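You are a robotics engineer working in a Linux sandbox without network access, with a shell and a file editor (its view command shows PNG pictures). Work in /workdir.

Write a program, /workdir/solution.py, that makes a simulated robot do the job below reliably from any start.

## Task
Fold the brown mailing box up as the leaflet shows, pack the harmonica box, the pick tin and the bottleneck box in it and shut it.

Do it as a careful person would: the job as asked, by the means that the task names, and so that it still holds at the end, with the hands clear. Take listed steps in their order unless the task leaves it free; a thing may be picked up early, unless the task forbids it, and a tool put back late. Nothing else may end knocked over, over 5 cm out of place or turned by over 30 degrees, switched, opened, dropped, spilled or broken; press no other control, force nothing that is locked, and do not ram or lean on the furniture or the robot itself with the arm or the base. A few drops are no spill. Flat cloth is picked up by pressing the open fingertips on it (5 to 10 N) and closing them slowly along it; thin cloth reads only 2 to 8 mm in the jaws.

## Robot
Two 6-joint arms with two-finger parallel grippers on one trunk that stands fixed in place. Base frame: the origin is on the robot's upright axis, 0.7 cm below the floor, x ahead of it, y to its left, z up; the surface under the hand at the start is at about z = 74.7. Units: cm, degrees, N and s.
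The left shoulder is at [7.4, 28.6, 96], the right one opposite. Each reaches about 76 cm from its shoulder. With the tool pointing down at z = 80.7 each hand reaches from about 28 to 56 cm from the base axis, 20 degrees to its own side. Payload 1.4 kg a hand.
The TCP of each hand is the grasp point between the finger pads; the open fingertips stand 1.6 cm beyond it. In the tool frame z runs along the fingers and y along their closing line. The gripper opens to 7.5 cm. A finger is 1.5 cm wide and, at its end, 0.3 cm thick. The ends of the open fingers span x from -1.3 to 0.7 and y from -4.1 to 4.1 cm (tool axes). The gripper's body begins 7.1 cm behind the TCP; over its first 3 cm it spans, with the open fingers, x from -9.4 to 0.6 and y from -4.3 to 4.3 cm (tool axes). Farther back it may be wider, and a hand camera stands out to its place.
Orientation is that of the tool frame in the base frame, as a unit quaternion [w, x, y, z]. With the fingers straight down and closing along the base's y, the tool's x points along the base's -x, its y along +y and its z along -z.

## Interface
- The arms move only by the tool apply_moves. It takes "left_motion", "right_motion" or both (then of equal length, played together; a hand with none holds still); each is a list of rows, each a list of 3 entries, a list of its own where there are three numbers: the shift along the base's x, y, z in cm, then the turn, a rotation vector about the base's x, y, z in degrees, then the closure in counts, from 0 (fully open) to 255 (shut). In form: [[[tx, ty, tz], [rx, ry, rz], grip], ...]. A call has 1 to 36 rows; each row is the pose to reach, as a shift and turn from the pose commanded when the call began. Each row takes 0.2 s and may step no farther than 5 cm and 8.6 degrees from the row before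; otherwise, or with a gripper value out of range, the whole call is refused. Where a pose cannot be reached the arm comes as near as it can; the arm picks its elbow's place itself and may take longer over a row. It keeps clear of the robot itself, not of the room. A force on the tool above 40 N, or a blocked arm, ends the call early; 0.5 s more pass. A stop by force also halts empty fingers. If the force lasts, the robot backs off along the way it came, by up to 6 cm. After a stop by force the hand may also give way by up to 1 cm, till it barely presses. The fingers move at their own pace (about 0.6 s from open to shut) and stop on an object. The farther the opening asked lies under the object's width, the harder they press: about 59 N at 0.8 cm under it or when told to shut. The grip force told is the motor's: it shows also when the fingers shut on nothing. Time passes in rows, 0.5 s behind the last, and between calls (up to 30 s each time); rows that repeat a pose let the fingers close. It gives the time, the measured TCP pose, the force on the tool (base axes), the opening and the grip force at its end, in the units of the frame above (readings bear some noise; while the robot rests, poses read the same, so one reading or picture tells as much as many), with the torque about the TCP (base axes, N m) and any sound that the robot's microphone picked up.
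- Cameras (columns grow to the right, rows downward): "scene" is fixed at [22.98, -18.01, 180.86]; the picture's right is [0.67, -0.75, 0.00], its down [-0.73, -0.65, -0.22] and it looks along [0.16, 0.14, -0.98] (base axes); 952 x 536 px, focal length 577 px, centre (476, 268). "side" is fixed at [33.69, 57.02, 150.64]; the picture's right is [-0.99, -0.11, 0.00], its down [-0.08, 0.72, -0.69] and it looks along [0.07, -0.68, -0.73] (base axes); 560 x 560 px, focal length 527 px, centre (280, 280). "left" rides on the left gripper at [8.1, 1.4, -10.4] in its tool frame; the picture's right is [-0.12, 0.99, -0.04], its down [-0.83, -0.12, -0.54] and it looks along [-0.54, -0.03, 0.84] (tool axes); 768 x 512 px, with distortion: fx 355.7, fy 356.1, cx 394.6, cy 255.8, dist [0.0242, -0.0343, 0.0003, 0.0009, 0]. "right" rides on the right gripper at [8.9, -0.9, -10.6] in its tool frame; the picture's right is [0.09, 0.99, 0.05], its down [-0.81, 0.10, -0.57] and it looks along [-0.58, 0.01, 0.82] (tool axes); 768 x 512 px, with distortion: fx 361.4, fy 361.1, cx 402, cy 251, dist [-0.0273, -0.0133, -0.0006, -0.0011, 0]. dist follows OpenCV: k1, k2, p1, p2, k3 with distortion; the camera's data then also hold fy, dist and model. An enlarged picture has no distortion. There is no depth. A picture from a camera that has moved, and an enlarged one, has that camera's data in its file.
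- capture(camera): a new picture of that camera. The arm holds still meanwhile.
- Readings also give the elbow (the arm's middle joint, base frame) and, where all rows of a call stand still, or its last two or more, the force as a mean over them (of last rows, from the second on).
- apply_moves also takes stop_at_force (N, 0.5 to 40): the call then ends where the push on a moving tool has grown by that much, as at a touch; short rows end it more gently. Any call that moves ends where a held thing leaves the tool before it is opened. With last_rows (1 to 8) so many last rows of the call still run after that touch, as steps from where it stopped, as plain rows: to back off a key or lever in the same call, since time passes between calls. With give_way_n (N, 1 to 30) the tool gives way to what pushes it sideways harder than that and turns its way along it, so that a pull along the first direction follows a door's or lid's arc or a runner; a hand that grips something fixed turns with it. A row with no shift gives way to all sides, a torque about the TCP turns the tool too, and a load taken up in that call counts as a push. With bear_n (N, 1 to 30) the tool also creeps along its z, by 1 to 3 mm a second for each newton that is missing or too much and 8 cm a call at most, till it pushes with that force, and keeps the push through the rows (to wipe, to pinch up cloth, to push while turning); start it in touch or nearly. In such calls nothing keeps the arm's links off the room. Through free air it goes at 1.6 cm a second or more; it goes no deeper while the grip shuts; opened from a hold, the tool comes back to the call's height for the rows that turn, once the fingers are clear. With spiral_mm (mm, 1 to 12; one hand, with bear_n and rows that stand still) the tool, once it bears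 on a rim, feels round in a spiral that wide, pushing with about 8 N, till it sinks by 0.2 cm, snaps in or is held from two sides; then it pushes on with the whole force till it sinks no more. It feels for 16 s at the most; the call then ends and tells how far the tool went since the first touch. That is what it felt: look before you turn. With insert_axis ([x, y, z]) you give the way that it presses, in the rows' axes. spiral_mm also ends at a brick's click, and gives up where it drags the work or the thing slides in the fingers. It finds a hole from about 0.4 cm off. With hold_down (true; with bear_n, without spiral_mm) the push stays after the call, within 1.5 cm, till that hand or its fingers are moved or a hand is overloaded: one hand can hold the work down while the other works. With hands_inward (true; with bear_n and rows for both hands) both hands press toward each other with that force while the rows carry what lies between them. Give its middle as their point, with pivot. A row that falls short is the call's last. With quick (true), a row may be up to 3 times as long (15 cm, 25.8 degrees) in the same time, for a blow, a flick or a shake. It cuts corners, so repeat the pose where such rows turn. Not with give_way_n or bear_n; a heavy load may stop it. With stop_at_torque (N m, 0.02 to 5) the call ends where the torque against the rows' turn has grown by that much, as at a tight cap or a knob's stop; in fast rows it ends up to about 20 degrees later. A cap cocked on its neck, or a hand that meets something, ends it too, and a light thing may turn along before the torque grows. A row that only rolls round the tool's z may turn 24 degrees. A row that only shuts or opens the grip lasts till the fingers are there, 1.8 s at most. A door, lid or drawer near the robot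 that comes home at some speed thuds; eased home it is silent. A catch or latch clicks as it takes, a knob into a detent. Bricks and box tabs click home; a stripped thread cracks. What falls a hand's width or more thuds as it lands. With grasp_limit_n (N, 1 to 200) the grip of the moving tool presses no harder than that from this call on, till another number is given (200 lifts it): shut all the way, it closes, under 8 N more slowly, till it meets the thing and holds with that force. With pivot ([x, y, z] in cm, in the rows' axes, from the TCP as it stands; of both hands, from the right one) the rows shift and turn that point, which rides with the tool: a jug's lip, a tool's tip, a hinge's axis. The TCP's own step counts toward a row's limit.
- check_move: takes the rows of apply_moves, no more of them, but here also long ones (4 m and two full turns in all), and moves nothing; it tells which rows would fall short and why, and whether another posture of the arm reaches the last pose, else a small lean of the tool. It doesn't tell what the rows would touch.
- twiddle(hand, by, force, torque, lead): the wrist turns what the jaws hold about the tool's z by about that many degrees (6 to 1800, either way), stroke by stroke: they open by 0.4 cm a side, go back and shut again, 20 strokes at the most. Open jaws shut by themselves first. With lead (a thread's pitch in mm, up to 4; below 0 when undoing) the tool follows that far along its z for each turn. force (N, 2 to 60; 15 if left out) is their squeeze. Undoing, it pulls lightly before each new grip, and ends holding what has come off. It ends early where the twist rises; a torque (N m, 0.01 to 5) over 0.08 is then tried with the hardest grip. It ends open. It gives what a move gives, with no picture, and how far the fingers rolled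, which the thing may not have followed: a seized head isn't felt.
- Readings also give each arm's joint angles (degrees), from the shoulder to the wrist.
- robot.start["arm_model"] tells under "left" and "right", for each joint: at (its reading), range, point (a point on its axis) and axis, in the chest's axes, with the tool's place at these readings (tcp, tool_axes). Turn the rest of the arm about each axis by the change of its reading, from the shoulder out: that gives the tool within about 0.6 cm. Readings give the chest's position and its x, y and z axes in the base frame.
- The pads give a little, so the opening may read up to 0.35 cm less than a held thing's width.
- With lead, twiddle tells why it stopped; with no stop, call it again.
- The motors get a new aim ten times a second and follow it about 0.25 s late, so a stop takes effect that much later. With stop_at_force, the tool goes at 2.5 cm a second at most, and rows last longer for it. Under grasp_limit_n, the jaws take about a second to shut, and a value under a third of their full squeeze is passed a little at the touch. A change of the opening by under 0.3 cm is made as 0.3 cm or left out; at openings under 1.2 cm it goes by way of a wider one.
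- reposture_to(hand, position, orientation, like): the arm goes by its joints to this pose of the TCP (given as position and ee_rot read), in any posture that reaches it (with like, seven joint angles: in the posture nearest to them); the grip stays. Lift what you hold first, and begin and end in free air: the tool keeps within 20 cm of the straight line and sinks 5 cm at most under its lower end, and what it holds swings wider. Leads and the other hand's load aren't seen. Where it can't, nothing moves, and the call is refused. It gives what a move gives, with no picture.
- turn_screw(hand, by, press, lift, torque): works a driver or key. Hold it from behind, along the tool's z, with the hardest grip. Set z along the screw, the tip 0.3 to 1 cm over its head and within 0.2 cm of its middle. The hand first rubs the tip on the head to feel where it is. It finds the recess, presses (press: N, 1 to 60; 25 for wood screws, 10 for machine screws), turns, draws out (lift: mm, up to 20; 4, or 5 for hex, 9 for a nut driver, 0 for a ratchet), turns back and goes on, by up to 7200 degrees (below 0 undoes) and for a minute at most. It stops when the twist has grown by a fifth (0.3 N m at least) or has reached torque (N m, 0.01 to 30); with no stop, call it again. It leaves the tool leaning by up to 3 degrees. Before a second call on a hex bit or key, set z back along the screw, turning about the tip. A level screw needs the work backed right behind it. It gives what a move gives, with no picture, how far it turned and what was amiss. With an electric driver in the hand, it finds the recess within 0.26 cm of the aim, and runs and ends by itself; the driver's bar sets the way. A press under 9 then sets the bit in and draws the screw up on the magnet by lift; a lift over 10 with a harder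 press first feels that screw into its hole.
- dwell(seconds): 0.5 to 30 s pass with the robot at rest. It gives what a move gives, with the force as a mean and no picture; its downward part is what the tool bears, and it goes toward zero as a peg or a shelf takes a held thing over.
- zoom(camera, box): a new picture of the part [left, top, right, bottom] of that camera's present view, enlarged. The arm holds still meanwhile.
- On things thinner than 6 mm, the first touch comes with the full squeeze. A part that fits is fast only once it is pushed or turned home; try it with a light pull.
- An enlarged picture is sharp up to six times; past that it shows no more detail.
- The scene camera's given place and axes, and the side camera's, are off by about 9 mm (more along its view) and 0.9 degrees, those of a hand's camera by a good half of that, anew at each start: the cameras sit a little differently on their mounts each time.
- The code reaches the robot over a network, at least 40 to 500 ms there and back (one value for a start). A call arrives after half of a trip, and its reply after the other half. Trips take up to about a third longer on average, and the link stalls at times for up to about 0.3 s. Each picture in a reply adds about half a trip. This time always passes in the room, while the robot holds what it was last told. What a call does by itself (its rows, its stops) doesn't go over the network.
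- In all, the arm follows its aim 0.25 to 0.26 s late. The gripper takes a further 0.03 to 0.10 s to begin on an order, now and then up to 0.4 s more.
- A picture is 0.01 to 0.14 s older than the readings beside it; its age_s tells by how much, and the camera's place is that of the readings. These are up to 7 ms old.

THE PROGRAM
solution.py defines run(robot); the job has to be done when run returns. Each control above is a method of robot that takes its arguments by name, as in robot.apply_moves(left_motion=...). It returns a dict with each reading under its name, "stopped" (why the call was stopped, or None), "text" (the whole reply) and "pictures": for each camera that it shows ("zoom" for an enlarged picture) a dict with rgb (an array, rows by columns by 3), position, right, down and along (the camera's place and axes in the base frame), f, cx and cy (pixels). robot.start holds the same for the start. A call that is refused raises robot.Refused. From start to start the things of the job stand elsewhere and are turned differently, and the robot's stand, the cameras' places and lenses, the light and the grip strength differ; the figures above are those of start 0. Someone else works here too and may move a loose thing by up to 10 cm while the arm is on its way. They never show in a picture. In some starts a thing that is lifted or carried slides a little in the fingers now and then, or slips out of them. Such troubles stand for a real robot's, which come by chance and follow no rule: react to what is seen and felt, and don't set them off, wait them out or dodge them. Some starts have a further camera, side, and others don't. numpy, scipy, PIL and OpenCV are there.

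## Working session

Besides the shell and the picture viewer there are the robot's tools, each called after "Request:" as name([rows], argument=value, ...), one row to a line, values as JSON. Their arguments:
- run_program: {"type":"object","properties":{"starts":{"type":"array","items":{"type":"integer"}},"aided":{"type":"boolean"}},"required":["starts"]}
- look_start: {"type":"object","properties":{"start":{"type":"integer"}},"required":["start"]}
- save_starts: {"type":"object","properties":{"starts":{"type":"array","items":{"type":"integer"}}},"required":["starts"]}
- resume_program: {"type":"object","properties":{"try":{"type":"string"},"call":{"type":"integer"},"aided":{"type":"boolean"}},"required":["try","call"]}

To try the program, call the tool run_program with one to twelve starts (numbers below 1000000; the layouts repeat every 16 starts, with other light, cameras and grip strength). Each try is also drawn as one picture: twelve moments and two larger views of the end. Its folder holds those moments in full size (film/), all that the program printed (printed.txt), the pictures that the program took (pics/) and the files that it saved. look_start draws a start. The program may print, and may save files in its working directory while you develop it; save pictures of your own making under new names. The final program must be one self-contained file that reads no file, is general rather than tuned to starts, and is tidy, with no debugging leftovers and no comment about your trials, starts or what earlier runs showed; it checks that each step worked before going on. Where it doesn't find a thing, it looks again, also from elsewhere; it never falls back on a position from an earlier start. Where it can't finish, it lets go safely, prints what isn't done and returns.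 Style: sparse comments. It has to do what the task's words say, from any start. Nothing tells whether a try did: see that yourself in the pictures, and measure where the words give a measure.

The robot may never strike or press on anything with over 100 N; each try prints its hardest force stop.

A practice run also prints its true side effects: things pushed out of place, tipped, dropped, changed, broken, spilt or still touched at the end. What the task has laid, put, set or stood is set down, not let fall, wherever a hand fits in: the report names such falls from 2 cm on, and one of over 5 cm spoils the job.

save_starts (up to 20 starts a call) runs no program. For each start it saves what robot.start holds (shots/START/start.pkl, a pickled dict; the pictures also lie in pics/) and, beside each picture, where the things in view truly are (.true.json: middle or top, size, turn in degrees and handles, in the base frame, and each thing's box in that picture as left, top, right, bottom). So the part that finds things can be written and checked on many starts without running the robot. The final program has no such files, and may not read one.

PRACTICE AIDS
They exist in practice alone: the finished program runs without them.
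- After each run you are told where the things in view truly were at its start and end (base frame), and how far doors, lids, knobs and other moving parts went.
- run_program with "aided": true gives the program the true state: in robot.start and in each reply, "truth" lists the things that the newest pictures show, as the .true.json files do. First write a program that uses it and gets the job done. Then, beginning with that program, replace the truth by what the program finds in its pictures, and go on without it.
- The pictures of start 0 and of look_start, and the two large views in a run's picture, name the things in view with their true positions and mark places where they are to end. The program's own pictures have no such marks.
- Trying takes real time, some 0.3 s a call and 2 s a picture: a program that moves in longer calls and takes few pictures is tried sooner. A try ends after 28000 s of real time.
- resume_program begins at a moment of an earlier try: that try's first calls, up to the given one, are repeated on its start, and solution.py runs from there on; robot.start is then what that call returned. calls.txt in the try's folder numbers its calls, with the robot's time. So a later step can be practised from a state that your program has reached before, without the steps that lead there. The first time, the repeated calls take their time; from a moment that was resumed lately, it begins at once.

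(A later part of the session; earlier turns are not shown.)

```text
truly, at the start (base frame, cm): brown mailing box middle [41.3, 11.0, 74.8], turned 160.0 degrees; harmonica box middle [72.6, -12.1, 76.9], turned 165.0 degrees; brown mailing box inside top [41.2, 10.8, 75.0], turned 160.0 degrees; pick tin middle [74.0, -19.9, 76.6], turned -129.0 degrees; bottleneck box middle [74.0, -28.2, 77.1], turned -24.0 degrees; brown mailing box right side middle [30.8, 14.9, 74.8], turned to -0.0 degrees (shut 90.0, open 0.0); brown mailing box right back ear middle [26.7, 4.0, 74.8], turned to 0.0 degrees (shut 90.0, open 0.0); brown mailing box back wall middle [37.2, 0.0, 74.8], turned to -0.0 degrees (shut 90.0, open 0.0); brown mailing box right front ear middle [34.9, 25.9, 74.8], turned to -0.0 degrees (shut 90.0, open 0.0); brown mailing box right lid wing middle [23.6, -7.3, 74.8], turned to 0.0 degrees (shut 90.0, open 0.0); brown mailing box front wall middle [45.4, 22.0, 74.8], turned to -0.0 degrees (shut 90.0, open 0.0); teal band t-shirt middle [44.1, -51.4, 77.9], its own corners (two of the hem, then the upper outer ends) [[36.2, -52.2, 74.8], [43.4, -51.0, 74.8], [49.5, -61.0, 74.8], [38.2, -44.0, 74.8]], the middle of its top edge [52.6, -53.2, 75.2], 20% lying open; brown mailing box lid middle [33.3, -10.5, 74.8], turned to -0.0 degrees (shut 90.0, open 0.0); brown mailing box left side middle [51.8, 7.1, 74.8], turned to -0.0 degrees (shut 90.0, open 0.0); brown mailing box left back ear middle [47.7, -3.9, 74.8], turned to 0.0 degrees (shut 90.0, open 0.0); brown mailing box wall top middle [46.4, 24.7, 74.8], turned to -0.0 degrees (shut 90.0, open 0.0)
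truly, at the end (base frame, cm): brown mailing box middle [40.1, 5.0, 74.8], turned 175.0 degrees; harmonica box middle [39.8, 0.6, 76.3], turned 176.0 degrees; brown mailing box inside top [40.1, 4.8, 75.0], turned 175.0 degrees; pick tin middle [37.1, 7.6, 76.0], turned -173.0 degrees; bottleneck box middle [43.6, 7.3, 76.5], turned -4.0 degrees; teal band t-shirt middle [44.1, -51.4, 77.9], its own corners (two of the hem, then the upper outer ends) [[36.2, -52.2, 74.8], [43.4, -51.0, 74.8], [49.5, -61.0, 74.8], [38.2, -44.0, 74.8]], the middle of its top edge [52.6, -53.2, 75.2], 20% lying open
truly, parts that move: brown mailing box right side turns from 90 (shut) to 0 (open) degrees: -0 at the start, -0 to 141.5 on the way, 89.6 at the end; brown mailing box right back ear turns from 90 (shut) to 0 (open) degrees: 0 at the start, -14.3 to 150.8 on the way, 89.8 at the end; brown mailing box back wall turns from 90 (shut) to 0 (open) degrees: -0 at the start, -2.5 to 90.5 on the way, 87.7 at the end; brown mailing box right front ear turns from 90 (shut) to 0 (open) degrees: -0 at the start, -14.3 to 131 on the way, 89.6 at the end; brown mailing box right lid wing turns from 90 (shut) to 0 (open) degrees: 0 at the start, 0 to 157.8 on the way, 93.5 at the end; brown mailing box front wall turns from 90 (shut) to 0 (open) degrees: -0 at the start, -0 to 93.5 on the way, 89.5 at the end; brown mailing box lid turns from 90 (shut) to 0 (open) degrees: -0 at the start, -1.2 to 94.5 on the way, 94.5 at the end; brown mailing box left side turns from 90 (shut) to 0 (open) degrees: -0 at the start, -0 to 141.2 on the way, 89.6 at the end

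start 3390: the program ran to its end; ended at 1189 s after 545 calls; force stops 0; side effects: none; picture: runs/101_start3390/film.png
truly, at the start (base frame, cm): brown mailing box middle [41.0, 12.0, 74.0], turned 137.0 degrees; harmonica box middle [60.7, -1.0, 76.1], turned 42.0 degrees; brown mailing box inside top [40.9, 11.9, 74.2], turned 137.0 degrees; pick tin middle [64.0, -6.7, 75.9], turned -154.0 degrees; bottleneck box middle [70.3, -10.8, 76.3], turned -91.0 degrees; brown mailing box right side middle [32.9, 19.7, 74.0], turned to 0.0 degrees (shut 90.0, open 0.0); brown mailing box right front ear middle [41.0, 28.3, 74.0], turned to -0.0 degrees (shut 90.0, open 0.0); brown mailing box right back ear middle [24.9, 11.2, 74.0], turned to 0.0 degrees (shut 90.0, open 0.0); teal band t-shirt middle [43.1, -50.0, 77.0], its own corners (two of the hem, then the upper outer ends) [[35.3, -51.2, 74.0], [42.4, -49.7, 74.0], [49.0, -59.3, 74.0], [37.0, -42.9, 74.0]], the middle of its top edge [51.7, -51.5, 74.4], 20% lying open; brown mailing box front wall middle [49.1, 20.5, 74.0], turned to -0.0 degrees (shut 90.0, open 0.0); brown mailing box back wall middle [33.0, 3.5, 74.0], turned to -0.0 degrees (shut 90.0, open 0.0); brown mailing box wall top middle [51.1, 22.6, 74.0], turned to -0.0 degrees (shut 90.0, open 0.0); brown mailing box inner wall middle [53.0, 24.7, 74.0], turned to 0.0 degrees (shut 90.0, open 0.0); brown mailing box left side middle [49.2, 4.3, 74.0], turned to -0.0 degrees (shut 90.0, open 0.0); brown mailing box left front ear middle [57.2, 12.9, 74.0], turned to -0.0 degrees (shut 90.0, open 0.0); brown mailing box right lid wing middle [17.6, 2.1, 74.0], turned to 0.0 degrees (shut 90.0, open 0.0)
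truly, at the end (base frame, cm): brown mailing box middle [40.9, 5.5, 74.0], turned 172.0 degrees; harmonica box middle [40.9, 1.1, 75.5], turned -7.0 degrees; brown mailing box inside top [40.9, 5.4, 74.2], turned 172.0 degrees; pick tin middle [45.6, 7.4, 75.2], turned -102.0 degrees; bottleneck box middle [39.6, 8.5, 76.6], turned 174.0 degrees; teal band t-shirt middle [43.1, -50.0, 76.9], its own corners (two of the hem, then the upper outer ends) [[35.3, -51.2, 74.0], [42.4, -49.7, 74.0], [48.9, -59.3, 74.0], [37.0, -42.9, 74.0]], the middle of its top edge [51.7, -51.5, 74.4], 21% lying open
truly, parts that move: brown mailing box right side turns from 90 (shut) to 0 (open) degrees: 0 at the start, 0 to 140.2 on the way, 89.3 at the end; brown mailing box right front ear turns from 90 (shut) to 0 (open) degrees: -0 at the start, -11.7 to 131.4 on the way, 89.6 at the end; brown mailing box right back ear turns from 90 (shut) to 0 (open) degrees: 0 at the start, -11.7 to 150.9 on the way, 89.4 at the end; brown mailing box front wall turns from 90 (shut) to 0 (open) degrees: -0 at the start, -0 to 93.2 on the way, 89.5 at the end; brown mailing box back wall turns from 90 (shut) to 0 (open) degrees: -0 at the start, -2.5 to 90.5 on the way, 87.5 at the end; brown mailing box wall top turns from 90 (shut) to 0 (open) degrees: -0 at the start, -0 to 97.3 on the way, 81.9 at the end; brown mailing box inner wall turns from 90 (shut) to 0 (open) degrees: 0 at the start, 0 to 107.8 on the way, 97.2 at the end; brown mailing box left side turns from 90 (shut) to 0 (open) degrees: -0 at the start, -0 to 146.8 on the way, 89.2 at the end
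```

```bash
cd /workdir && cp solution.py old/final_101.py && cp -r src old/src_101 && ls runs/101_start3279 runs/101_start3279/pics | head -80; cat runs/101_start3279/printed.txt; cut -c1-220 runs/101_start3279/calls.txt | head -140
```

```text
runs/101_start3279:
calls.txt
film
film.png
pics
printed.txt
solution.py

runs/101_start3279/pics:
000_left.json
000_left.png
000_right.json
000_right.png
000_scene.json
000_scene.png
000_side.json
000_side.png
004_scene.json
004_scene.png
005_zoom.json
005_zoom.png
006_zoom.json
006_zoom.png
009_right.json
009_right.png
010_zoom.json
010_zoom.png
011_right.json
011_right.png
013_right.json
013_right.png
014_zoom.json
014_zoom.png
015_right.json
015_right.png
018_right.json
018_right.png
022_left.json
022_left.png
023_zoom.json
023_zoom.png
024_left.json
024_left.png
027_left.json
027_left.png
028_zoom.json
028_zoom.png
029_left.json
029_left.png
031_left.json
031_left.png
034_zoom.json
034_zoom.png
035_zoom.json
035_zoom.png
036_zoom.json
036_zoom.png
037_zoom.json
037_zoom.png
038_zoom.json
038_zoom.png
039_zoom.json
039_zoom.png
040_zoom.json
040_zoom.png
041_zoom.json
041_zoom.png
046_zoom.json
046_zoom.png
047_zoom.json
047_zoom.png
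048_left.json
048_left.png
055_zoom.json
055_zoom.png
056_zoom.json
056_zoom.png
057_left.json
057_left.png
063_zoom.json
Not done: fold up the sides, fold in the ears, roll the front wall, fold up the back wall, fold the wings and the flap, pack the three things, shut the lid (the side- stays at 0 degrees).
1 3.9 s apply_moves
2 7.5 s apply_moves
3 7.5 s capture
4 7.7 s zoom
5 7.8 s zoom
6 17.7 s apply_moves
7 17.8 s capture
8 17.9 s zoom
9 18.0 s capture
10 20.6 s apply_moves
11 20.7 s capture
12 20.8 s zoom
13 20.9 s capture
14 25.1 s apply_moves
15 25.1 s capture
16 30.5 s apply_moves
17 34.8 s apply_moves
18 34.8 s capture
19 34.9 s zoom
20 35.1 s capture
21 37.5 s apply_moves
22 37.6 s capture
23 37.7 s zoom
24 37.8 s capture
25 42.0 s apply_moves
26 42.0 s capture
27 47.4 s apply_moves
28 47.5 s zoom
29 47.6 s zoom
30 47.9 s zoom
31 48.1 s zoom
32 48.2 s zoom
33 49.3 s zoom
34 50.4 s zoom
35 51.5 s zoom
36 53.6 s apply_moves
37 54.4 s apply_moves
38 58.3 s apply_moves
39 58.4 s zoom
40 58.5 s zoom
41 58.6 s capture
42 60.0 s apply_moves
43 60.8 s apply_moves
44 64.6 s apply_moves
45 68.5 s apply_moves
46 68.5 s zoom
47 68.7 s zoom
48 68.8 s capture
49 70.3 s apply_moves
50 71.0 s apply_moves
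51 74.9 s apply_moves
52 78.8 s apply_moves
53 78.8 s zoom
54 78.9 s zoom
55 79.0 s capture
56 80.5 s apply_moves
57 81.3 s apply_moves
58 85.2 s apply_moves
59 89.0 s apply_moves
60 89.1 s zoom
61 89.3 s zoom
62 89.4 s capture
63 91.6 s apply_moves
64 92.4 s apply_moves
65 96.2 s apply_moves
66 100.1 s apply_moves
67 100.1 s zoom
68 100.2 s zoom
69 100.3 s capture
70 102.5 s apply_moves
71 103.2 s apply_moves
72 107.1 s apply_moves
73 111.1 s apply_moves
74 111.2 s zoom
75 111.3 s zoom
76 111.4 s capture
77 113.6 s apply_moves
78 114.3 s apply_moves
79 118.2 s apply_moves
80 122.1 s apply_moves
81 122.1 s zoom
82 122.2 s zoom
83 122.3 s capture
84 124.5 s apply_moves
85 125.3 s apply_moves
86 129.1 s apply_moves
87 133.0 s apply_moves
88 133.0 s zoom
89 133.1 s zoom
90 133.2 s capture
91 135.4 s apply_moves
92 136.2 s apply_moves
93 140.0 s apply_moves
94 143.9 s apply_moves
95 144.0 s zoom
96 144.1 s zoom
97 144.2 s capture
98 146.5 s apply_moves
99 147.3 s apply_moves
100 151.1 s apply_moves
101 154.9 s apply_moves
102 155.0 s zoom
103 155.1 s zoom
104 155.2 s capture
105 157.4 s apply_moves
106 158.2 s apply_moves
107 162.0 s apply_moves
108 165.8 s apply_moves
109 165.9 s zoom
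110 166.0 s zoom
111 166.1 s capture
112 168.4 s apply_moves
113 169.1 s apply_moves
114 173.0 s apply_moves
115 176.8 s apply_moves
116 176.9 s zoom
117 177.0 s zoom
118 177.2 s capture
119 179.3 s apply_moves
120 180.1 s apply_moves
121 184.0 s apply_moves
122 187.8 s apply_moves
123 187.9 s zoom
124 188.0 s zoom
125 188.1 s capture
126 190.3 s apply_moves
127 191.1 s apply_moves
128 194.9 s apply_moves
129 198.8 s apply_moves
130 198.9 s zoom
131 199.0 s zoom
132 199.1 s capture
133 201.3 s apply_moves
134 202.1 s apply_moves
135 205.9 s apply_moves
```

View /workdir/runs/101_start3279/film.png

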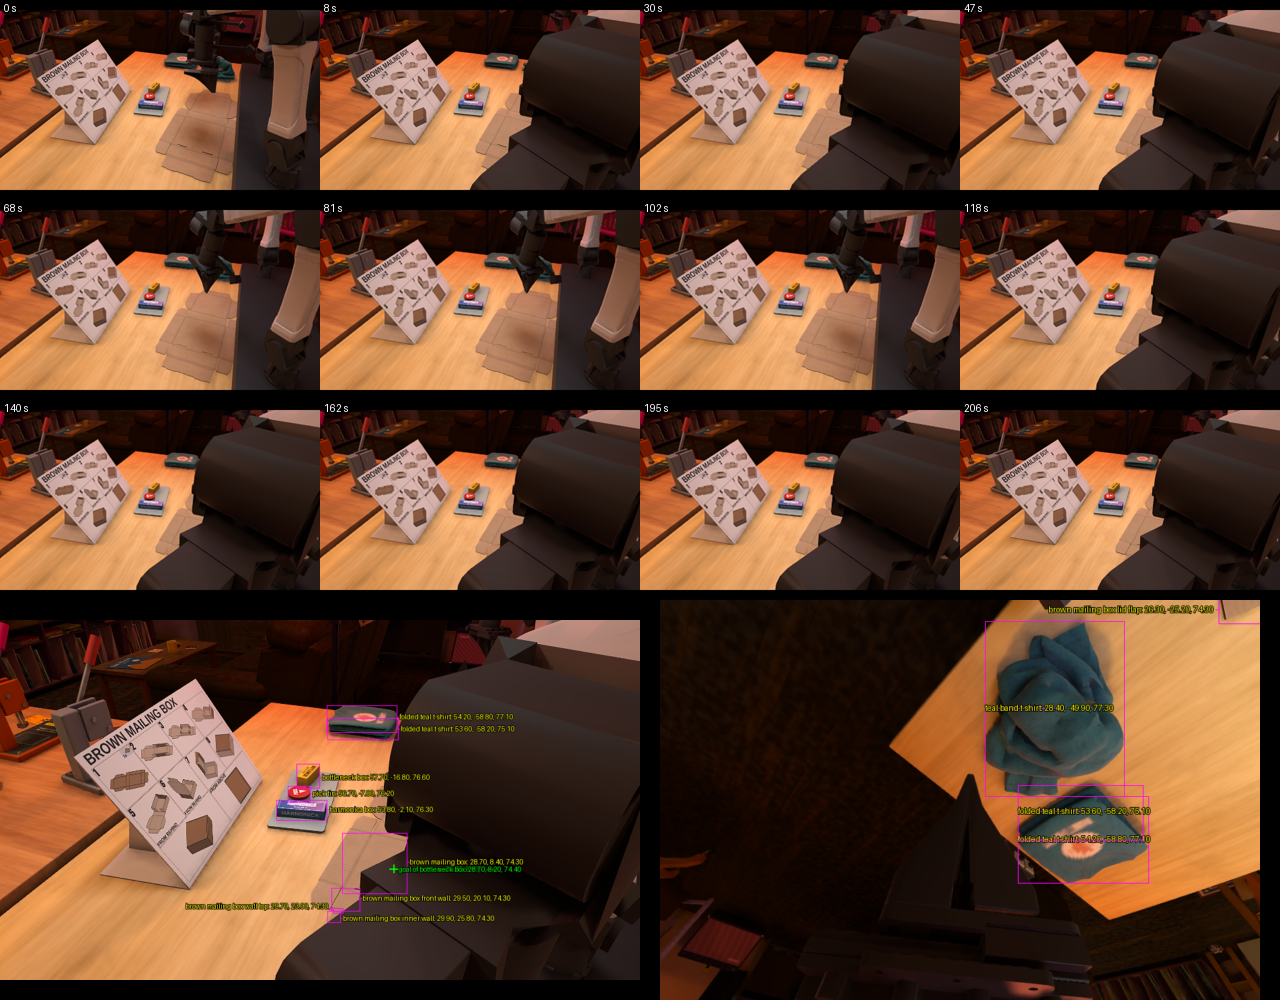

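```bash
cd /workdir && sed -n 1401,1700p solution.py
```

```text
# ---------------------------------------------------------------- folding

WALL, LID = PANELS['front'].reach, PANELS['lid'].reach
PRESS = 26
BROKEN, RAISED, TIPPED = 7, 38, 48
CATCHES = ((0, -3, 19, 5), (3, -4, 24, 7), (0, -5, 17, 5), (-3, -2, 28, 9))


def kept(angle):
    """The angle that a crease springs back to."""
    return 0.59 * angle


def flap_of(name, tilt, best=0):
    """A flap's length and the ways to set a hand across its crease."""
    span = 6 if 'side' in name else 4
    return PANELS[name].reach, grips(steps(-span, span, 2), np.linspace(-tilt, tilt, 5),
                                     lambda x, t: abs(x - best) / (20 if best else 50) + 8 * abs(t) / tilt ** 2)


def ear_grips(crease):
    up = np.sign(crease[2, 0])
    return grips([0.85 * up], up * np.arange(-135, -44, 15), lambda x, t: abs(abs(t) - 90) / 150)


def closing(angle, length=LID):
    """A finger behind the lid when that stands at this angle from the table. Past upright the other one backs the box."""
    back = min(angle - np.interp(angle, [20, 60], [0, 10]), 90)
    tilt, opening = np.interp(angle, [20, 100], [-45, -35]), np.interp(angle, [100, 120], [0, 7.4])
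    bite = (np.interp(angle, [50, 100, 125], [2, 5.5, 8.6]) if angle < 125
            else length + np.interp(angle, [150, 157], [5, 5.8]) / cosd(angle))
    along = max(angle, 104 + tilt)
    out, up = WALL * heading(back) + length * heading(angle) - bite * heading(along) + 0.2 * heading(angle - 90)
    return Stage(spot(out, up, tilt) @ shifted(y=opening / 2), opening, {'back': back, 'lid': angle - back})


def righting(back, lid):
    """A finger low on a lid that has sprung open, so that it rights the back wall and hardly bends the lid."""
    out, up = WALL * heading(back) + 2.2 * heading(back + lid - 5)
    return Stage(spot(out, up, -35) @ shifted(y=3.7), 7.4, {'back': back, 'lid': lid})


def tucking(angle, flap, tilt=-30):
    """The jaws round the lid's front edge, one fingertip on the flap and one on the lid, seen from the front crease."""
    out, up = V(-18.3, WALL + HALF_CARD) + LID * heading(180 - angle) + 2.7 * heading(183 - angle - flap)
    return Stage(spot(out, up, tilt) @ shifted(y=-2.2), 4.4, {'back': 90, 'lid': angle - 90, 'flap': flap})


FRONT_PANELS = lineage('inner') + ['front ear+', 'front ear-']
ROLLED = {**dict.fromkeys(lineage('front ear+') + lineage('front ear-'), 89), 'front': 90, 'top': 80, 'inner': 100}
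SPRUNG = [roughly({'front': front, 'top': top, 'inner': inner, 'side+': sides, 'side-': sides})
          for front, sides in ((56, 78), (88, 66)) for top, inner in ((8, 5), (52, 8), (48, 65))]
SHUT = dict(back=88, lid=94, flap=85)
AJAR = [roughly(dict(zip(SHUT, angles)), doubt) for *angles, doubt in
        ((86, 81, 88, 2), (87, 86, 42, 2), (84, 67, 48, 6), (56, 55, 52, 6), (54, 38, 56, 6))]
MIDDLE_GRIPS = grips((-1.5, 0, 1.5), range(-40, 41, 10), lambda x, t: abs(x) / 20 + abs(t) / 100)
FRONT_GRIP, PRESSED = spot(-0.33, 1.8), Stage(spot(-0.33, 1), 1, ROLLED, press=22)
WALL_GRIP, WALL_STOP = spot(-0.33, 3.4), spot(0.2, 3.8, -40)
ON_LID = spot(-0.3, 6.1, 10) @ shifted(y=-2.2)


class Work:
    """A hand set for a stroke."""

    def __init__(self, rig, stroke, arm, grip):
        self.rig, self.stroke, self.arm, self.grip = rig, stroke, arm, grip
        self.helper = self.held = None

    @property
    def base(self):
        return self.rig.box.T @ self.stroke.base

    def at(self, T):
        return self.base @ T @ self.grip

    @property
    def before(self):
        return self.at(self.stroke.stages[0].T) @ shifted(z=-self.stroke.back_off)

    @property
    def now(self):
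        return inv(self.base) @ self.arm.pose @ inv(self.grip)

    @property
    def height(self):
        return -self.now[2, 3]

    def on(self, box):
        """Where a hand that holds the box is when the box lies so."""
        return box.frames()['floor'] @ self.held

    def push(self, out, up, lever=(0, 0, 0)):
        R = self.base[:3, :3]
        return force(R @ V(0, out, -up), R @ lever)

    def arrive(self):
        self.rig.travel(self.arm, self.before, self.stroke.stages[0].opening)

    def follow(self, path, **options):
        if not self.rig.move(self.arm, path, **options):
            raise Mishap('the %s hand was stopped' % self.arm.name)
        if self.rig.holder and self.rig.holder.arm.empty:
            raise Mishap('the box has slipped')

    def move(self, path, **options):
        self.follow([(None if w[0] is None else self.at(w[0]), *w[1:]) for w in path], **options)

    def go(self, T=None, opening=None, push=None, **options):
        self.move([(T, opening, push)], **options)

    def leave(self, opening):
        self.go(None, opening, NO_PUSH)
        self.rig.go(self.arm, self.arm.aim @ shifted(z=-self.stroke.back_off), step=2)


class Folder(Finder):
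    misses = 0

    def begin(self, *strokes, rate=None):
        """Slides the box to where one of these strokes can be made, if need be, and sets a hand for it."""
        first_hold, rate = self.holder, rate or (lambda box: self.choose(strokes, box).score)
        for _ in range(4 * bool(self.walls())):
            score = rate(self.box) * (self.lid_room(self.box.T) > 0.3)
            goal = score < FAIR and self.place_for(rate, score)
            if goal:
                self.carry(goal.way)
            elif score < FAIR / 2 and first_hold and self.holder is first_hold:
                self.change_hold(strokes[0])
            else:
                break
        rate(self.box)
        return self.set_hands(self.choose(strokes, self.box))

    def set_hands(self, option):
        """Brings a hand before its stroke, and the other to the box if the stroke needs that."""
        _, _, stroke, arm, grip, hold = option
        if arm is None:
            raise Mishap('no hand reaches')
        work, planned = Work(self, stroke, arm, grip), self.box.T
        work.arrive()
        if isinstance(stroke.helper, Stroke):
            work.helper = Work(self, stroke.helper, self.other(arm), hold)
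            work.helper.arrive()
            self.look([work.helper.arm.name])
        elif not stroke.helper:
            self.park(self.other(arm))
        if not self.look([arm.name]):
            self.review(arm)
            if not self.look([arm.name]):
                self.belief.distrust(arm)
                self.look([arm.name])
        if norm(between(planned, self.box.T) / [4, 4, 4, 1, 1, 1]) > 2:
            raise Mishap('the box has moved')
        if hold is not None and not work.helper:
            self.steady(self.other(arm), hold)
        self.home_in(arm, work.before)
        return work

    def break_crease(self, name):
        """One fingertip pins the blank while the other catches the flap's edge, and the hand rolls over the first."""
        def rolled(angle, width):
            return spot(reach - width, 0.3, angle) @ shifted(y=width / 2 - angle / 120)

        def pinning(lever, inward, angle=0):
            return work.push(-inward, -PRESS, -lever * lean(angle)[:3, 1])
        along, tilt, squeeze, inward = CATCHES[self.misses % len(CATCHES)]
        reach, ways = flap_of(name, 15, along)
        astride = Stage(spot(reach / 2 - 0.4, HALF_CARD, tilt), reach + 2.2, press=PRESS)
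        work = self.begin(Stroke(self.box.crease(name), [astride, Stage(rolled(32, 6), 6, {name: 38}, press=PRESS)],
                                 ways, [name], 1.6))
        self.expect({name: 16})
        work.move([(astride.T,), (None, None, pinning(0.3, 0))], step=0.8)
        work.move([(None, reach + 2.2 - 2.4 * u, pinning(2.5 * u, inward * u)) for u in steps(0.2, 1, 0.16)],
                  rest=1, grasp_limit_n=squeeze)
        width = work.arm.opening
        here = shifted(*(work.now - rolled(0, width))[:2, 3])
        work.move([(here @ rolled(a, width), reach - 1, pinning(width / 2, inward * (1 - a / 34), a))
                   for a in 34 * steps(0, 1, 0.07) ** 1.5], rest=3)
        work.leave(FULL_OPENING)
        self.review(work.arm)
        self.misses = self.misses + 1 if self.box[name] < BROKEN else 0

    def stand_up(self, name, angle):
        """Shuts the jaws on a slightly raised flap, which stands it up, and leans it on to `angle`."""
        reach, ways = flap_of(name, 30)
        edge = reach * cosd(self.box[name])
        down = spot(edge + 0.7, 0, -3) @ shifted(y=-3.5)
        work = self.begin(Stroke(self.box.crease(name), [Stage(down, 7, press=8), Stage(on_flap(angle, 2.5), 0.3, {name: angle})],
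                                 ways, [name], 3.5))
        self.expect({name: kept(angle) - 6})
        work.move([(down, None, work.push(0, -4)), (spot(edge / 2 - 0.8, 0, -3), edge, work.push(0, -7))], step=1, grasp_limit_n=55)
        path = [(spot(np.interp(w, [0, 2.8, 5], [0.5, 2.4, 1.7]), np.interp(w, [0, 3], [1.6, 0])), w * (w > 1.2))
                for w in steps(edge, 0, 0.45)]
        work.move(path)
        work.go(spot(0, 2.0), 0, work.push(0, -2), rest=4)
        radius = work.height
        path = [(on_flap(a, radius),) for a in steps(90, angle, 7)]
        work.move(path, rest=3)
        work.move(path[::-1])
        edge = reach * cosd(kept(angle))
        work.go(spot(edge / 2, radius), edge + 2.5)
        work.leave(edge + 2.5)
        self.review(work.arm, 1.5)

    def overbend(self, name, angle):
        """One fingertip pins the blank while the other shuts and draws a raised flap far past upright."""
        def bending(a):
            tilt = min((a - start) * 0.8, 34, (187 - a) * 0.8)
            width = (pin * cosd(tilt) + reach * cosd(a - tilt) + HALF_CARD if a < 90 + tilt
                     else (pin * sind(a) + HALF_CARD * (1 + cosd(a))) / sind(a - tilt))
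            return Stage(spot(-pin, HALF_CARD, tilt) @ shifted(y=width / 2), width, {name: a}, press=24)

        def pressing(stage):
            return stage.T, stage.opening, work.push(-3, -stage.press, -stage.T[:3, 1] * stage.opening / 2)
        reach, ways = flap_of(name, 20)
        start = self.box[name]
        pin = min(7.2 - reach * cosd(start), reach + 0.9, 3.6 if name == 'top' else 6)
        down = Stage(spot(reach * cosd(start) + 0.9, HALF_CARD) @ shifted(y=-3.75), FULL_OPENING)
        work = self.begin(Stroke(self.box.crease(name), [down] + [bending(a) for a in steps(start, angle, 40)], ways, [name], 6))
        self.expect({name: kept(angle) - 3})
        work.move([(shifted(z=-0.5) @ down.T,), (spot(3.75 - pin, 0.6),)], step=1.5)
        path = [pressing(bending(a)) for a in steps(start, angle, 8)]
        work.move(path, step=1, rest=5, grasp_limit_n=30)
        self.hold()
        work.move(path[:len(path) // 4:-1], step=1)
        work.go(shifted(y=0.7) @ bending(start + 20).T, FULL_OPENING, NO_PUSH)
        work.leave(FULL_OPENING)
        self.review(work.arm)

    def walls(self):
        return [name for name in ('side+', 'side-', 'front') if self.box[name] > (80 if name == 'front' else RAISED)]

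    def wall_holds(self, floors, bends=None):
        """The strokes that take a wall and go with the floor through these places, which bend creases by `bends`."""
        box, strokes = self.box, []
        for name in self.walls():
            edge, grip = WALL * cosd(box[name]), FRONT_GRIP if name == 'front' else on_flap(88, 1.8)
            stages = [Stage(spot(edge / 2 + grip[1, 3], 1.6), abs(edge) + 3)]
            stages += [Stage(grip, 1 if bends else 4, bend, floor) for floor, bend in zip(floors, bends or itertools.repeat({}))]
            ways = grips((-6.9, -5, -2.6, 0, 2.6, 5, 6.9), range(-54, 55, 9), lambda x, t: abs(t) / 200)
            strokes += [Stroke(box.crease(name), stages, ways, FRONT_PANELS if name == 'front' else [name], 5.5)]
        return strokes

    def take(self, work):
        """The hand takes a wall by its faces and keeps it."""
        work.go(work.stroke.stages[0].T, step=1.5)
        work.go(work.stroke.stages[1].T, 0, grasp_limit_n=55, rest=4)
        work.held = work.stroke.base @ shifted(z=1.8 - work.height) @ work.stroke.stages[1].T @ work.grip
        work.arm.holding = work
        return work

    def release(self, work):
        work.arm.holding = None
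        work.leave(4.5)
        self.review(work.arm, 1.5)

    def rock(self, work, name, first, last):
        """Tips the held box over a crease, which the table then bends."""
        work.follow([(self.box.T @ PANELS[name].bent(-tip) @ work.held, None, force(-min(tip / 4, 4) * EZ))
                     for tip in steps(first, last, 5)], rest=2)

    def carry(self, whole_way):
        """Slides the box through these places, in as many holds as it takes. A tipped box is set upright meanwhile."""
        holder, way, tip = self.holder, whole_way, self.box['tip']
        while not holder:
            option = self.choose(self.wall_holds([inv(self.box.T) @ box.T for box in [self.box] + way[::-3]]), self.box)
            if option.score > FAIR or len(way) < 2:
                break
            way = way[:len(way) * 3 // 4]
        work = holder or self.take(self.set_hands(option))
        self.park(self.other(work.arm))
        if tip > 5:
            self.lay_lid(0)
        work.held = inv(self.box.T) @ work.arm.aim if holder else work.held
        self.move(work.arm, [(box.T @ work.held,) for box in way], step=1.6, turn=3.5)
        end = work.arm.aim
        self.home_in(work.arm, end, 0.4)
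        self.belief.x[[0, 1, 3]] += between(self.box.T, end @ inv(work.held))[[3, 4, 2]]
        if holder:
            self.review(work.arm, 1.5)
        else:
            self.release(work)
        if tip > 5:
            self.lay_lid(TIPPED)
        if len(way) < len(whole_way):
            self.carry(whole_way[len(way):])

    def fold_ear(self, name, angle):
        start, side = self.box[name], PANELS[name].parent
        base = self.box.but({side: 88}).crease(name)
        around = Stage(shifted(z=3.6 * cosd(self.box[side])) @ on_flap(start, 4.3), 4)
        stages = [Stage(on_flap(a, 4.3), 0.3, {name: a, side: 88}) for a in np.linspace(start, angle, 6)]
        work = self.begin(Stroke(base, [around] + stages, ear_grips(base), [name], 4, NAMES))
        self.expect({name: kept(angle)})
        work.go(around.T, step=1.5)
        work.go(None, 0, grasp_limit_n=20)
        work.move([(on_flap(a, 4.3),) for a in steps(start, angle, 7)], rest=5)
        self.hold()
        work.move([(on_flap(a, 4.3),) for a in steps(angle, kept(angle), 7)])
        work.leave(3)
```

```bash
cd /workdir && cat mk.py; cat src/devrig.py; cat an lg ll
```

```text
import sys,glob,os,re,py_compile
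args=sys.argv[1:]; mark=None
if '-m' in args:
    i=args.index('-m'); mark=args[i+1]; del args[i:i+2]
final='final' in args
s=''.join(open(f'/workdir/src/{p}.py').read() for p in ['base','model','arm','view','belief','rig','plan','find','job','pack']+['devrig']*(not final))
if mark:
    runs,name=mark.split(':'); ds=[sorted(glob.glob(f'/workdir/runs/{run}*'))[0] for run in runs.split(',')]
    s+='SAVED=%r\nSTAGE=%r\n'%([open(f'{d}/mark_{name}.txt').read() for d in ds],name)
    for d in ds: print(d,re.search(r'MARK %s (\d+)'%name,open(d+'/log.txt').read()).group(0))
for a in args*(not final): s+=open(a).read() if os.path.exists(a) else a+'\n'
open('/workdir/solution.py','w').write(s); py_compile.compile('/workdir/solution.py',doraise=True)


import pickle, time, base64, zlib
np.set_printoptions(suppress=True, precision=2, linewidth=220)
TR={'left side':'side-','right side':'side+','left front ear':'front ear-','right front ear':'front ear+','left back ear':'back ear-','right back ear':'back ear+','front wall':'front','wall top':'top','inner wall':'inner','back wall':'back','lid':'lid','left lid wing':'wing-','right lid wing':'wing+','lid flap':'flap'}
AB={'side-':'S-','side+':'S+','front ear-':'FE-','front ear+':'FE+','back ear-':'BE-','back ear+':'BE+','front':'F','top':'T','inner':'I','back':'B','lid':'L','wing-':'W-','wing+':'W+','flap':'FL'}
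def truebox(T):
    b=T['base']; B=Box(x=b['centre'][0],y=b['centre'][1],z=(b['centre'][2]+sum(b['foot_top_z']))/3-0.15,yaw=b['yaw'])
    for k,v in TR.items():
        if k in T: B[v]=T[k]['now']
    if b['tilt']>6 and B['back']>6:
        t=B['tip']=b['tilt']; B['x'],B['y'],_=B.at(0,-9.15*(1-cosd(t)),0); B['z']-=9.15*sind(t)
    return B
def draw(view,box,col=(0,255,0),im=None,r=20):
    if im is None: im=view.rgb[:,:,::-1].copy()
    k,P,*_=box.edges(view.p); UV=view.project(P)
    for kk,uv,ok in zip(k,UV,view.shows(UV)):
        if ok: cv2.circle(im,(int(uv[0]*16),int(uv[1]*16)),r,col if not EDGE_CREASE[kk] else (255,128,0),-1,cv2.LINE_AA,4)
    return im
SAVED=STAGE=UNTIL=None; NOSIDE=False; VERBOSE=()
STAGES=['survey','fold_sides','fold_ears','fold_front','fold_back','fold_wings','pack_all','shut_lid']
import io,traceback
Plain=Job
LAST=[0,0]; _weigh=Belief.weigh
def weigh(b,views,guesses,*a):
    LAST[:]=_weigh(b,views,guesses,*a),guesses; return LAST[0]
Belief.weigh=weigh
class Job(Plain):
    verbose=False
    def __init__(self, robot):
        self.truth={}; self.n=0; self.shots=[]; self.t=0; self.tag=''; self.fresh=set(); self.chosen=''
        self.robot=robot
        if not SAVED: super().__init__(robot)
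        else:
            class U(pickle.Unpickler):
                def persistent_load(s,k): return self if k=='self' else globals()[k]
            self.__dict__.update(min((U(io.BytesIO(zlib.decompress(base64.b64decode(s)))).load() for s in SAVED),key=lambda d:sum(norm((a.reading@pose(-TIP))[:3,3]-robot.start[a.name+'_position']) for a in d['arms'])+abs(d['t']-robot.start['t'])))
            for a in self.arms: a.error=self.belief.x[self.belief.part[a.name+' arm']]
        if NOSIDE is True or NOSIDE==2 and not SAVED and round(self.fixed['scene'].p0[0]*100)%2: self.fixed.pop('side',None)
        self.log('cameras',*self.fixed)
        self.note(robot.start)
    def mark(self,name):
        self.call('dwell',seconds=0.5)
        for v in self.fixed.values(): v.rgb=v.tones=v.free=None
        class P(pickle.Pickler):
            def persistent_id(s,o): return 'self' if o is self else o.__name__ if isinstance(o,type) and globals().get(o.__name__) is o and o.__module__==__name__ else None
        f=io.BytesIO(); P(f).dump({k:v for k,v in self.__dict__.items() if k not in('robot','shots','views','reply')})
        open('mark_%s.txt'%name,'w').write(base64.b64encode(zlib.compress(f.getvalue())).decode())
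        self.log('MARK',name,self.n,'t=%.0f'%self.t)
    def log(self,*a):
        with open('log.txt','a') as f: print(*a,file=f)
    def note(self,r):
        self.t=r.get('t',self.t); self.reply=r
        for t in r.get('truth') or []:
            k=t['name'].replace('brown mailing box','').strip() or 'base'; self.truth[k]=t; self.fresh.add(TR.get(k,k))
    def call(self,control,**kw):
        self.n+=1
        if control=='apply_moves': self.fresh=set()
        r=super().call(control,**kw); self.note(r)
        if control not in('zoom','capture','check_move'):
            extra=[l for l in r['text'].split('\n') if not re.match(r'(None|stops so|t:|left_|right_|chest|left joints|right joints)',l)]
            if extra: self.log('   !! [%d]'%self.n,self.tag,re.sub(r'\(the readings.*|out of reach, app.*?can:','',' / '.join(extra)))
        return r
    def play(self,arm,rows,options,*a):
        ok=super().play(arm,rows,options,*a); r=self.reply
        with open('moves.pkl','ab') as f: pickle.dump(dict(n=self.n,ok=ok,side=arm.side,sent=arm.sent,rows=rows,read=arm.reading,F=r[arm.name+'_contact_force'],Fm=arm.force,M=r[arm.name+'_moment'],tag=self.tag,w=arm.opening),f)
        with open('long.txt','a') as f: print(self.state(),file=f)
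        if self.tag.split(' ')[0] in VERBOSE and not self.__dict__.get('travelling'): self.snap()
        return ok
    def travel(self,*a,**k):
        self.travelling=True
        try: super().travel(*a,**k)
        finally: self.travelling=False
    def view(self,camera,*a):
        v=super().view(camera,*a); v.n,v.cam=self.n,camera; self.__dict__.setdefault('views',[]).append(v); del self.views[:-6]
        return v
    def keep(self,view,im=None):
        cv2.imwrite('v%04d.jpg'%view.n,view.rgb[:,:,::-1] if im is None else im,[1,85])
        self.shots.append(dict(n=view.n,cam=view.cam,tag=self.tag))
        pickle.dump(self.shots,open('shots.pkl','wb'))
    def packview(self,v):
        return dict(view={a:b for a,b in v.__dict__.items() if a not in('rgb','tones','free')},rgb=cv2.imencode('.jpg',v.rgb,[1,97,cv2.IMWRITE_JPEG_SAMPLING_FACTOR,0x111111])[1],free=cv2.imencode('.png',v.free)[1])
    def look(self,cameras,*a,**k):
        before=(self.belief.x.copy(),self.belief.C.copy())
        ok=super().look(cameras,*a,**k); vs=self.views[-len(cameras):]; s,guesses=LAST
        for v in vs: self.keep(v,draw(v,self.box))
        pickle.dump(dict(views=[self.packview(v) for v in vs],before=before,truth=self.truth,fresh=self.fresh,a=[guesses],tag=self.tag,s=s),open('f%04d.pkl'%self.n,'wb'))
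        if s<0.55 and len(cameras)>1 or s<0.55 and 'scene' in cameras: self.log('   [%d] %s %s %.2f'%(self.n,self.tag,'+'.join(c[:2] for c in cameras),s))
        return ok
    def spot(self,item,near,cameras):
        ok=super().spot(item,near,cameras); vs=self.views[-len(cameras):]; t=self.truth.get(item.name)
        for v in vs:
            im=v.rgb[:,:,::-1].copy()
            if ok: cv2.polylines(im,[cv2.convexHull(np.int32(v.project(moved(item.T,item.corners))))],True,(0,255,0),1)
            self.keep(v,im)
        pickle.dump(dict(views=[self.packview(v) for v in vs],near=near,item=item.name,truth=self.truth,x=self.belief.x),open('i%04d.pkl'%self.n,'wb'))
        self.log('   [%d] spot %s %s'%(self.n,item.name[:4],'+'.join(c[:2] for c in cameras)),'LOST' if not ok else item.place.round(1),*([] if not(ok and t) else ['err',(item.place-V(*t['centre'][:2],t['foot_top_z'][0])).round(1),'' if item.round else '%+.0f'%wrap(atand(item.T[1,0],item.T[0,0])-t['yaw'],180),'TILT%d'%t['tilt'] if t['tilt']>3 else '']))
        return ok
    def snap(self,size=44,at=(0,3,3)):
        self.keep(self.view('side' if 'side' in self.fixed else 'scene',min((a.tip for a in self.arms if not a.holding and not (a.push==HOLD).all()),key=lambda p:norm(p-self.box.at(0,5,0))),30))
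    def review(self,*a,**k):
        r=super().review(*a,**k); self.log(self.state(True)); return r
    def set_hands(self,o):
        if o.score<0.5: self.log('   set %s %.2f'%(self.tag,o.score),o.arm and o.arm.name)
        return super().set_hands(o)
    def recover(self):
        self.log('   MISHAP',self.tag,sys.exc_info()[1]); super().recover(); self.log(self.state(True))
    def state(self,review=False):
        b=self.box; f=lambda v,d:'['+' '.join('%.*f'%(d,x) for x in v)+']'
        T=truebox(self.truth) if 'base' in self.truth else b; key='was%d'%review
        was=self.__dict__.get(key,Box()); self.__dict__[key]=dict(T)
        d=[wrap(b[k]-T[k]) for k in STATE[:4]]; s=''
        if max(abs(wrap(T[k]-was[k])) for k in STATE)>1: s+='box %.1f %.1f %.0f '%(T['x'],T['y'],T['yaw'])+('tilt%d '%self.truth['base']['tilt'] if 'base' in self.truth and self.truth['base']['tilt'] else '')
        if (np.abs(d)>[.5,.5,.35,2]).any(): s+='ERR(%+.1f %+.1f %+.1f %+.0f) '%tuple(d)
        wrong=lambda k: review and k in self.fresh and abs(b[k]-T[k])>5 and k not in('top','inner')
        s+=' '.join('%s=%.0f%s'%(AB[k],T[k],'(%.0f)'%b[k] if wrong(k) else '') for k in AB if abs(T[k]-was[k])>1.5 or wrong(k))
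        if not review: s+=''.join(' | %s%s F%s w%.1f'%(a.name[0].upper(),f((inv(b.T)@a.pose)[:3,3],1),f(a.force@b.T[:3,:3],0),a.opening) for a in self.arms if a.tip[2]<b['z']+20 and not (a.push==HOLD).all())
        return '[%d] %s: %s'%(self.n,self.tag,s)
import sys
def tagged(name):
    def f(self,*a,**k):
        if name in STAGES and not (STAGES.index(STAGE) if STAGE else -1)<STAGES.index(name)<=(STAGES.index(UNTIL) if UNTIL else 9): return
        old=self.tag; self.tag=' '.join([name]+[AB.get(v,v) if isinstance(v,str) else v.name[:4] if isinstance(v,Item) else '%.0f,%.0f,%.0f'%(v['x'],v['y'],v['yaw']) for v in (a[0][-1:] if name=='carry' else a[:1]) if isinstance(v,(str,Item,Box))])
        try: r=getattr(Plain,name)(self,*a,**k)
        except Exception as e:
            if name in STAGES: self.log('TROUBLE',self.tag,repr(e),*([] if isinstance(e,Trouble) else traceback.format_exc().split('\n')[-7:-2]))
            raise
        if name in STAGES: self.mark(name)
        self.tag=old; return r
    setattr(Job,name,f)
for _n in STAGES+'break_crease stand_up overbend carry fold_ear lift_front roll_front lift_back raise_back lay_lid shut pack draw press_front tuck change_hold'.split(): tagged(_n)
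def why(g,st,box=None):
    box=box or g.box
    for arm in [a for a in g.arms if not a.holding and st.only in (None,a)]:
        P=box.T@st.poses; E=arm.ease(P)
        R=np.array([room(hand_at(arm,st.poses[:,i],s.opening),box.but(s.angles),s.floor,st.held) for i,s in enumerate(st.stages[:1]+st.stages)]).T+0.5
        C=np.array([g.clear_of_things(hand_at(arm,P[:,i],s.opening),st.held) for i,s in enumerate(st.stages[:1]+st.stages)]).T/1.5
        i=np.argmax(np.min([E,R,C],0).min(1))
        g.log('  why',arm.name,'x%.0f t%.0f'%(st.grips[i][0,3],atand(st.grips[i][0,2],st.grips[i][2,2])),'ease',E[i].round(1),'room',R[i].round(1),'things',C[i].round(1),'q',Posture(arm.side,P[i,np.argmin(E[i])]).q.round())
#!/bin/bash
for d in /workdir/runs/$1*; do echo "== ${d##*/}"; grep -h "MISHAP\|TROUBLE\|!!\|LOST\|TILT\|draw\|change_hold\|press_front\|shut:" $d/log.txt | grep -v "heard: click, click" | sed 's/the force on the tool passed its limit at//; s/; the commanded pose is now the measured one//; s/stopped in row/row/; s/^ *//' | cut -c1-${2:-110}; grep -ho "bc [A-Z+-]*:\|overbend [A-Z+-]*:\|stand_up [A-Z+-]*:\|\] [FB]E.:" $d/log.txt | sort | uniq -c | awk '$1>1' | tr -s ' ' | tr '\n' ';'; echo; done
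#!/bin/bash
cd /workdir; if [ -n "$1" ]; then d=$(ls -d runs/$1 runs/$1* 2>/dev/null | head -1); else d=$(ls -dt runs/* | head -1); fi; echo $d; sed -n "/${3:-.}/,\$p" $d/log.txt | sed -E 's/ [FB]E[+-]=(-[0-9]+\(-?[0-9]\)|(89|90)\((7[6-9]|8[0-9])\))//g; s/ERR\((([+-]0\.[0-9]|[+-]1\.[0-3]) ){2}[+-]0\.[0-6] [+-][0-2]\) ?//; s/break_crease/bc/; s/fold_ear //' | grep -v '^MARK' | cut -c1-${2:-150}
#!/bin/bash
cd /workdir; d=$(ls -d runs/$1 runs/$1* 2>/dev/null | head -1); awk -F'[][]' -v a=$2 -v b=$3 '$2>=a && $2<=b' $d/long.txt | sed -E 's/\] [a-z_]+( [^:]*)?: /] /; s/ERR\([^)]*\) //' | cut -c1-${4:-140}
```

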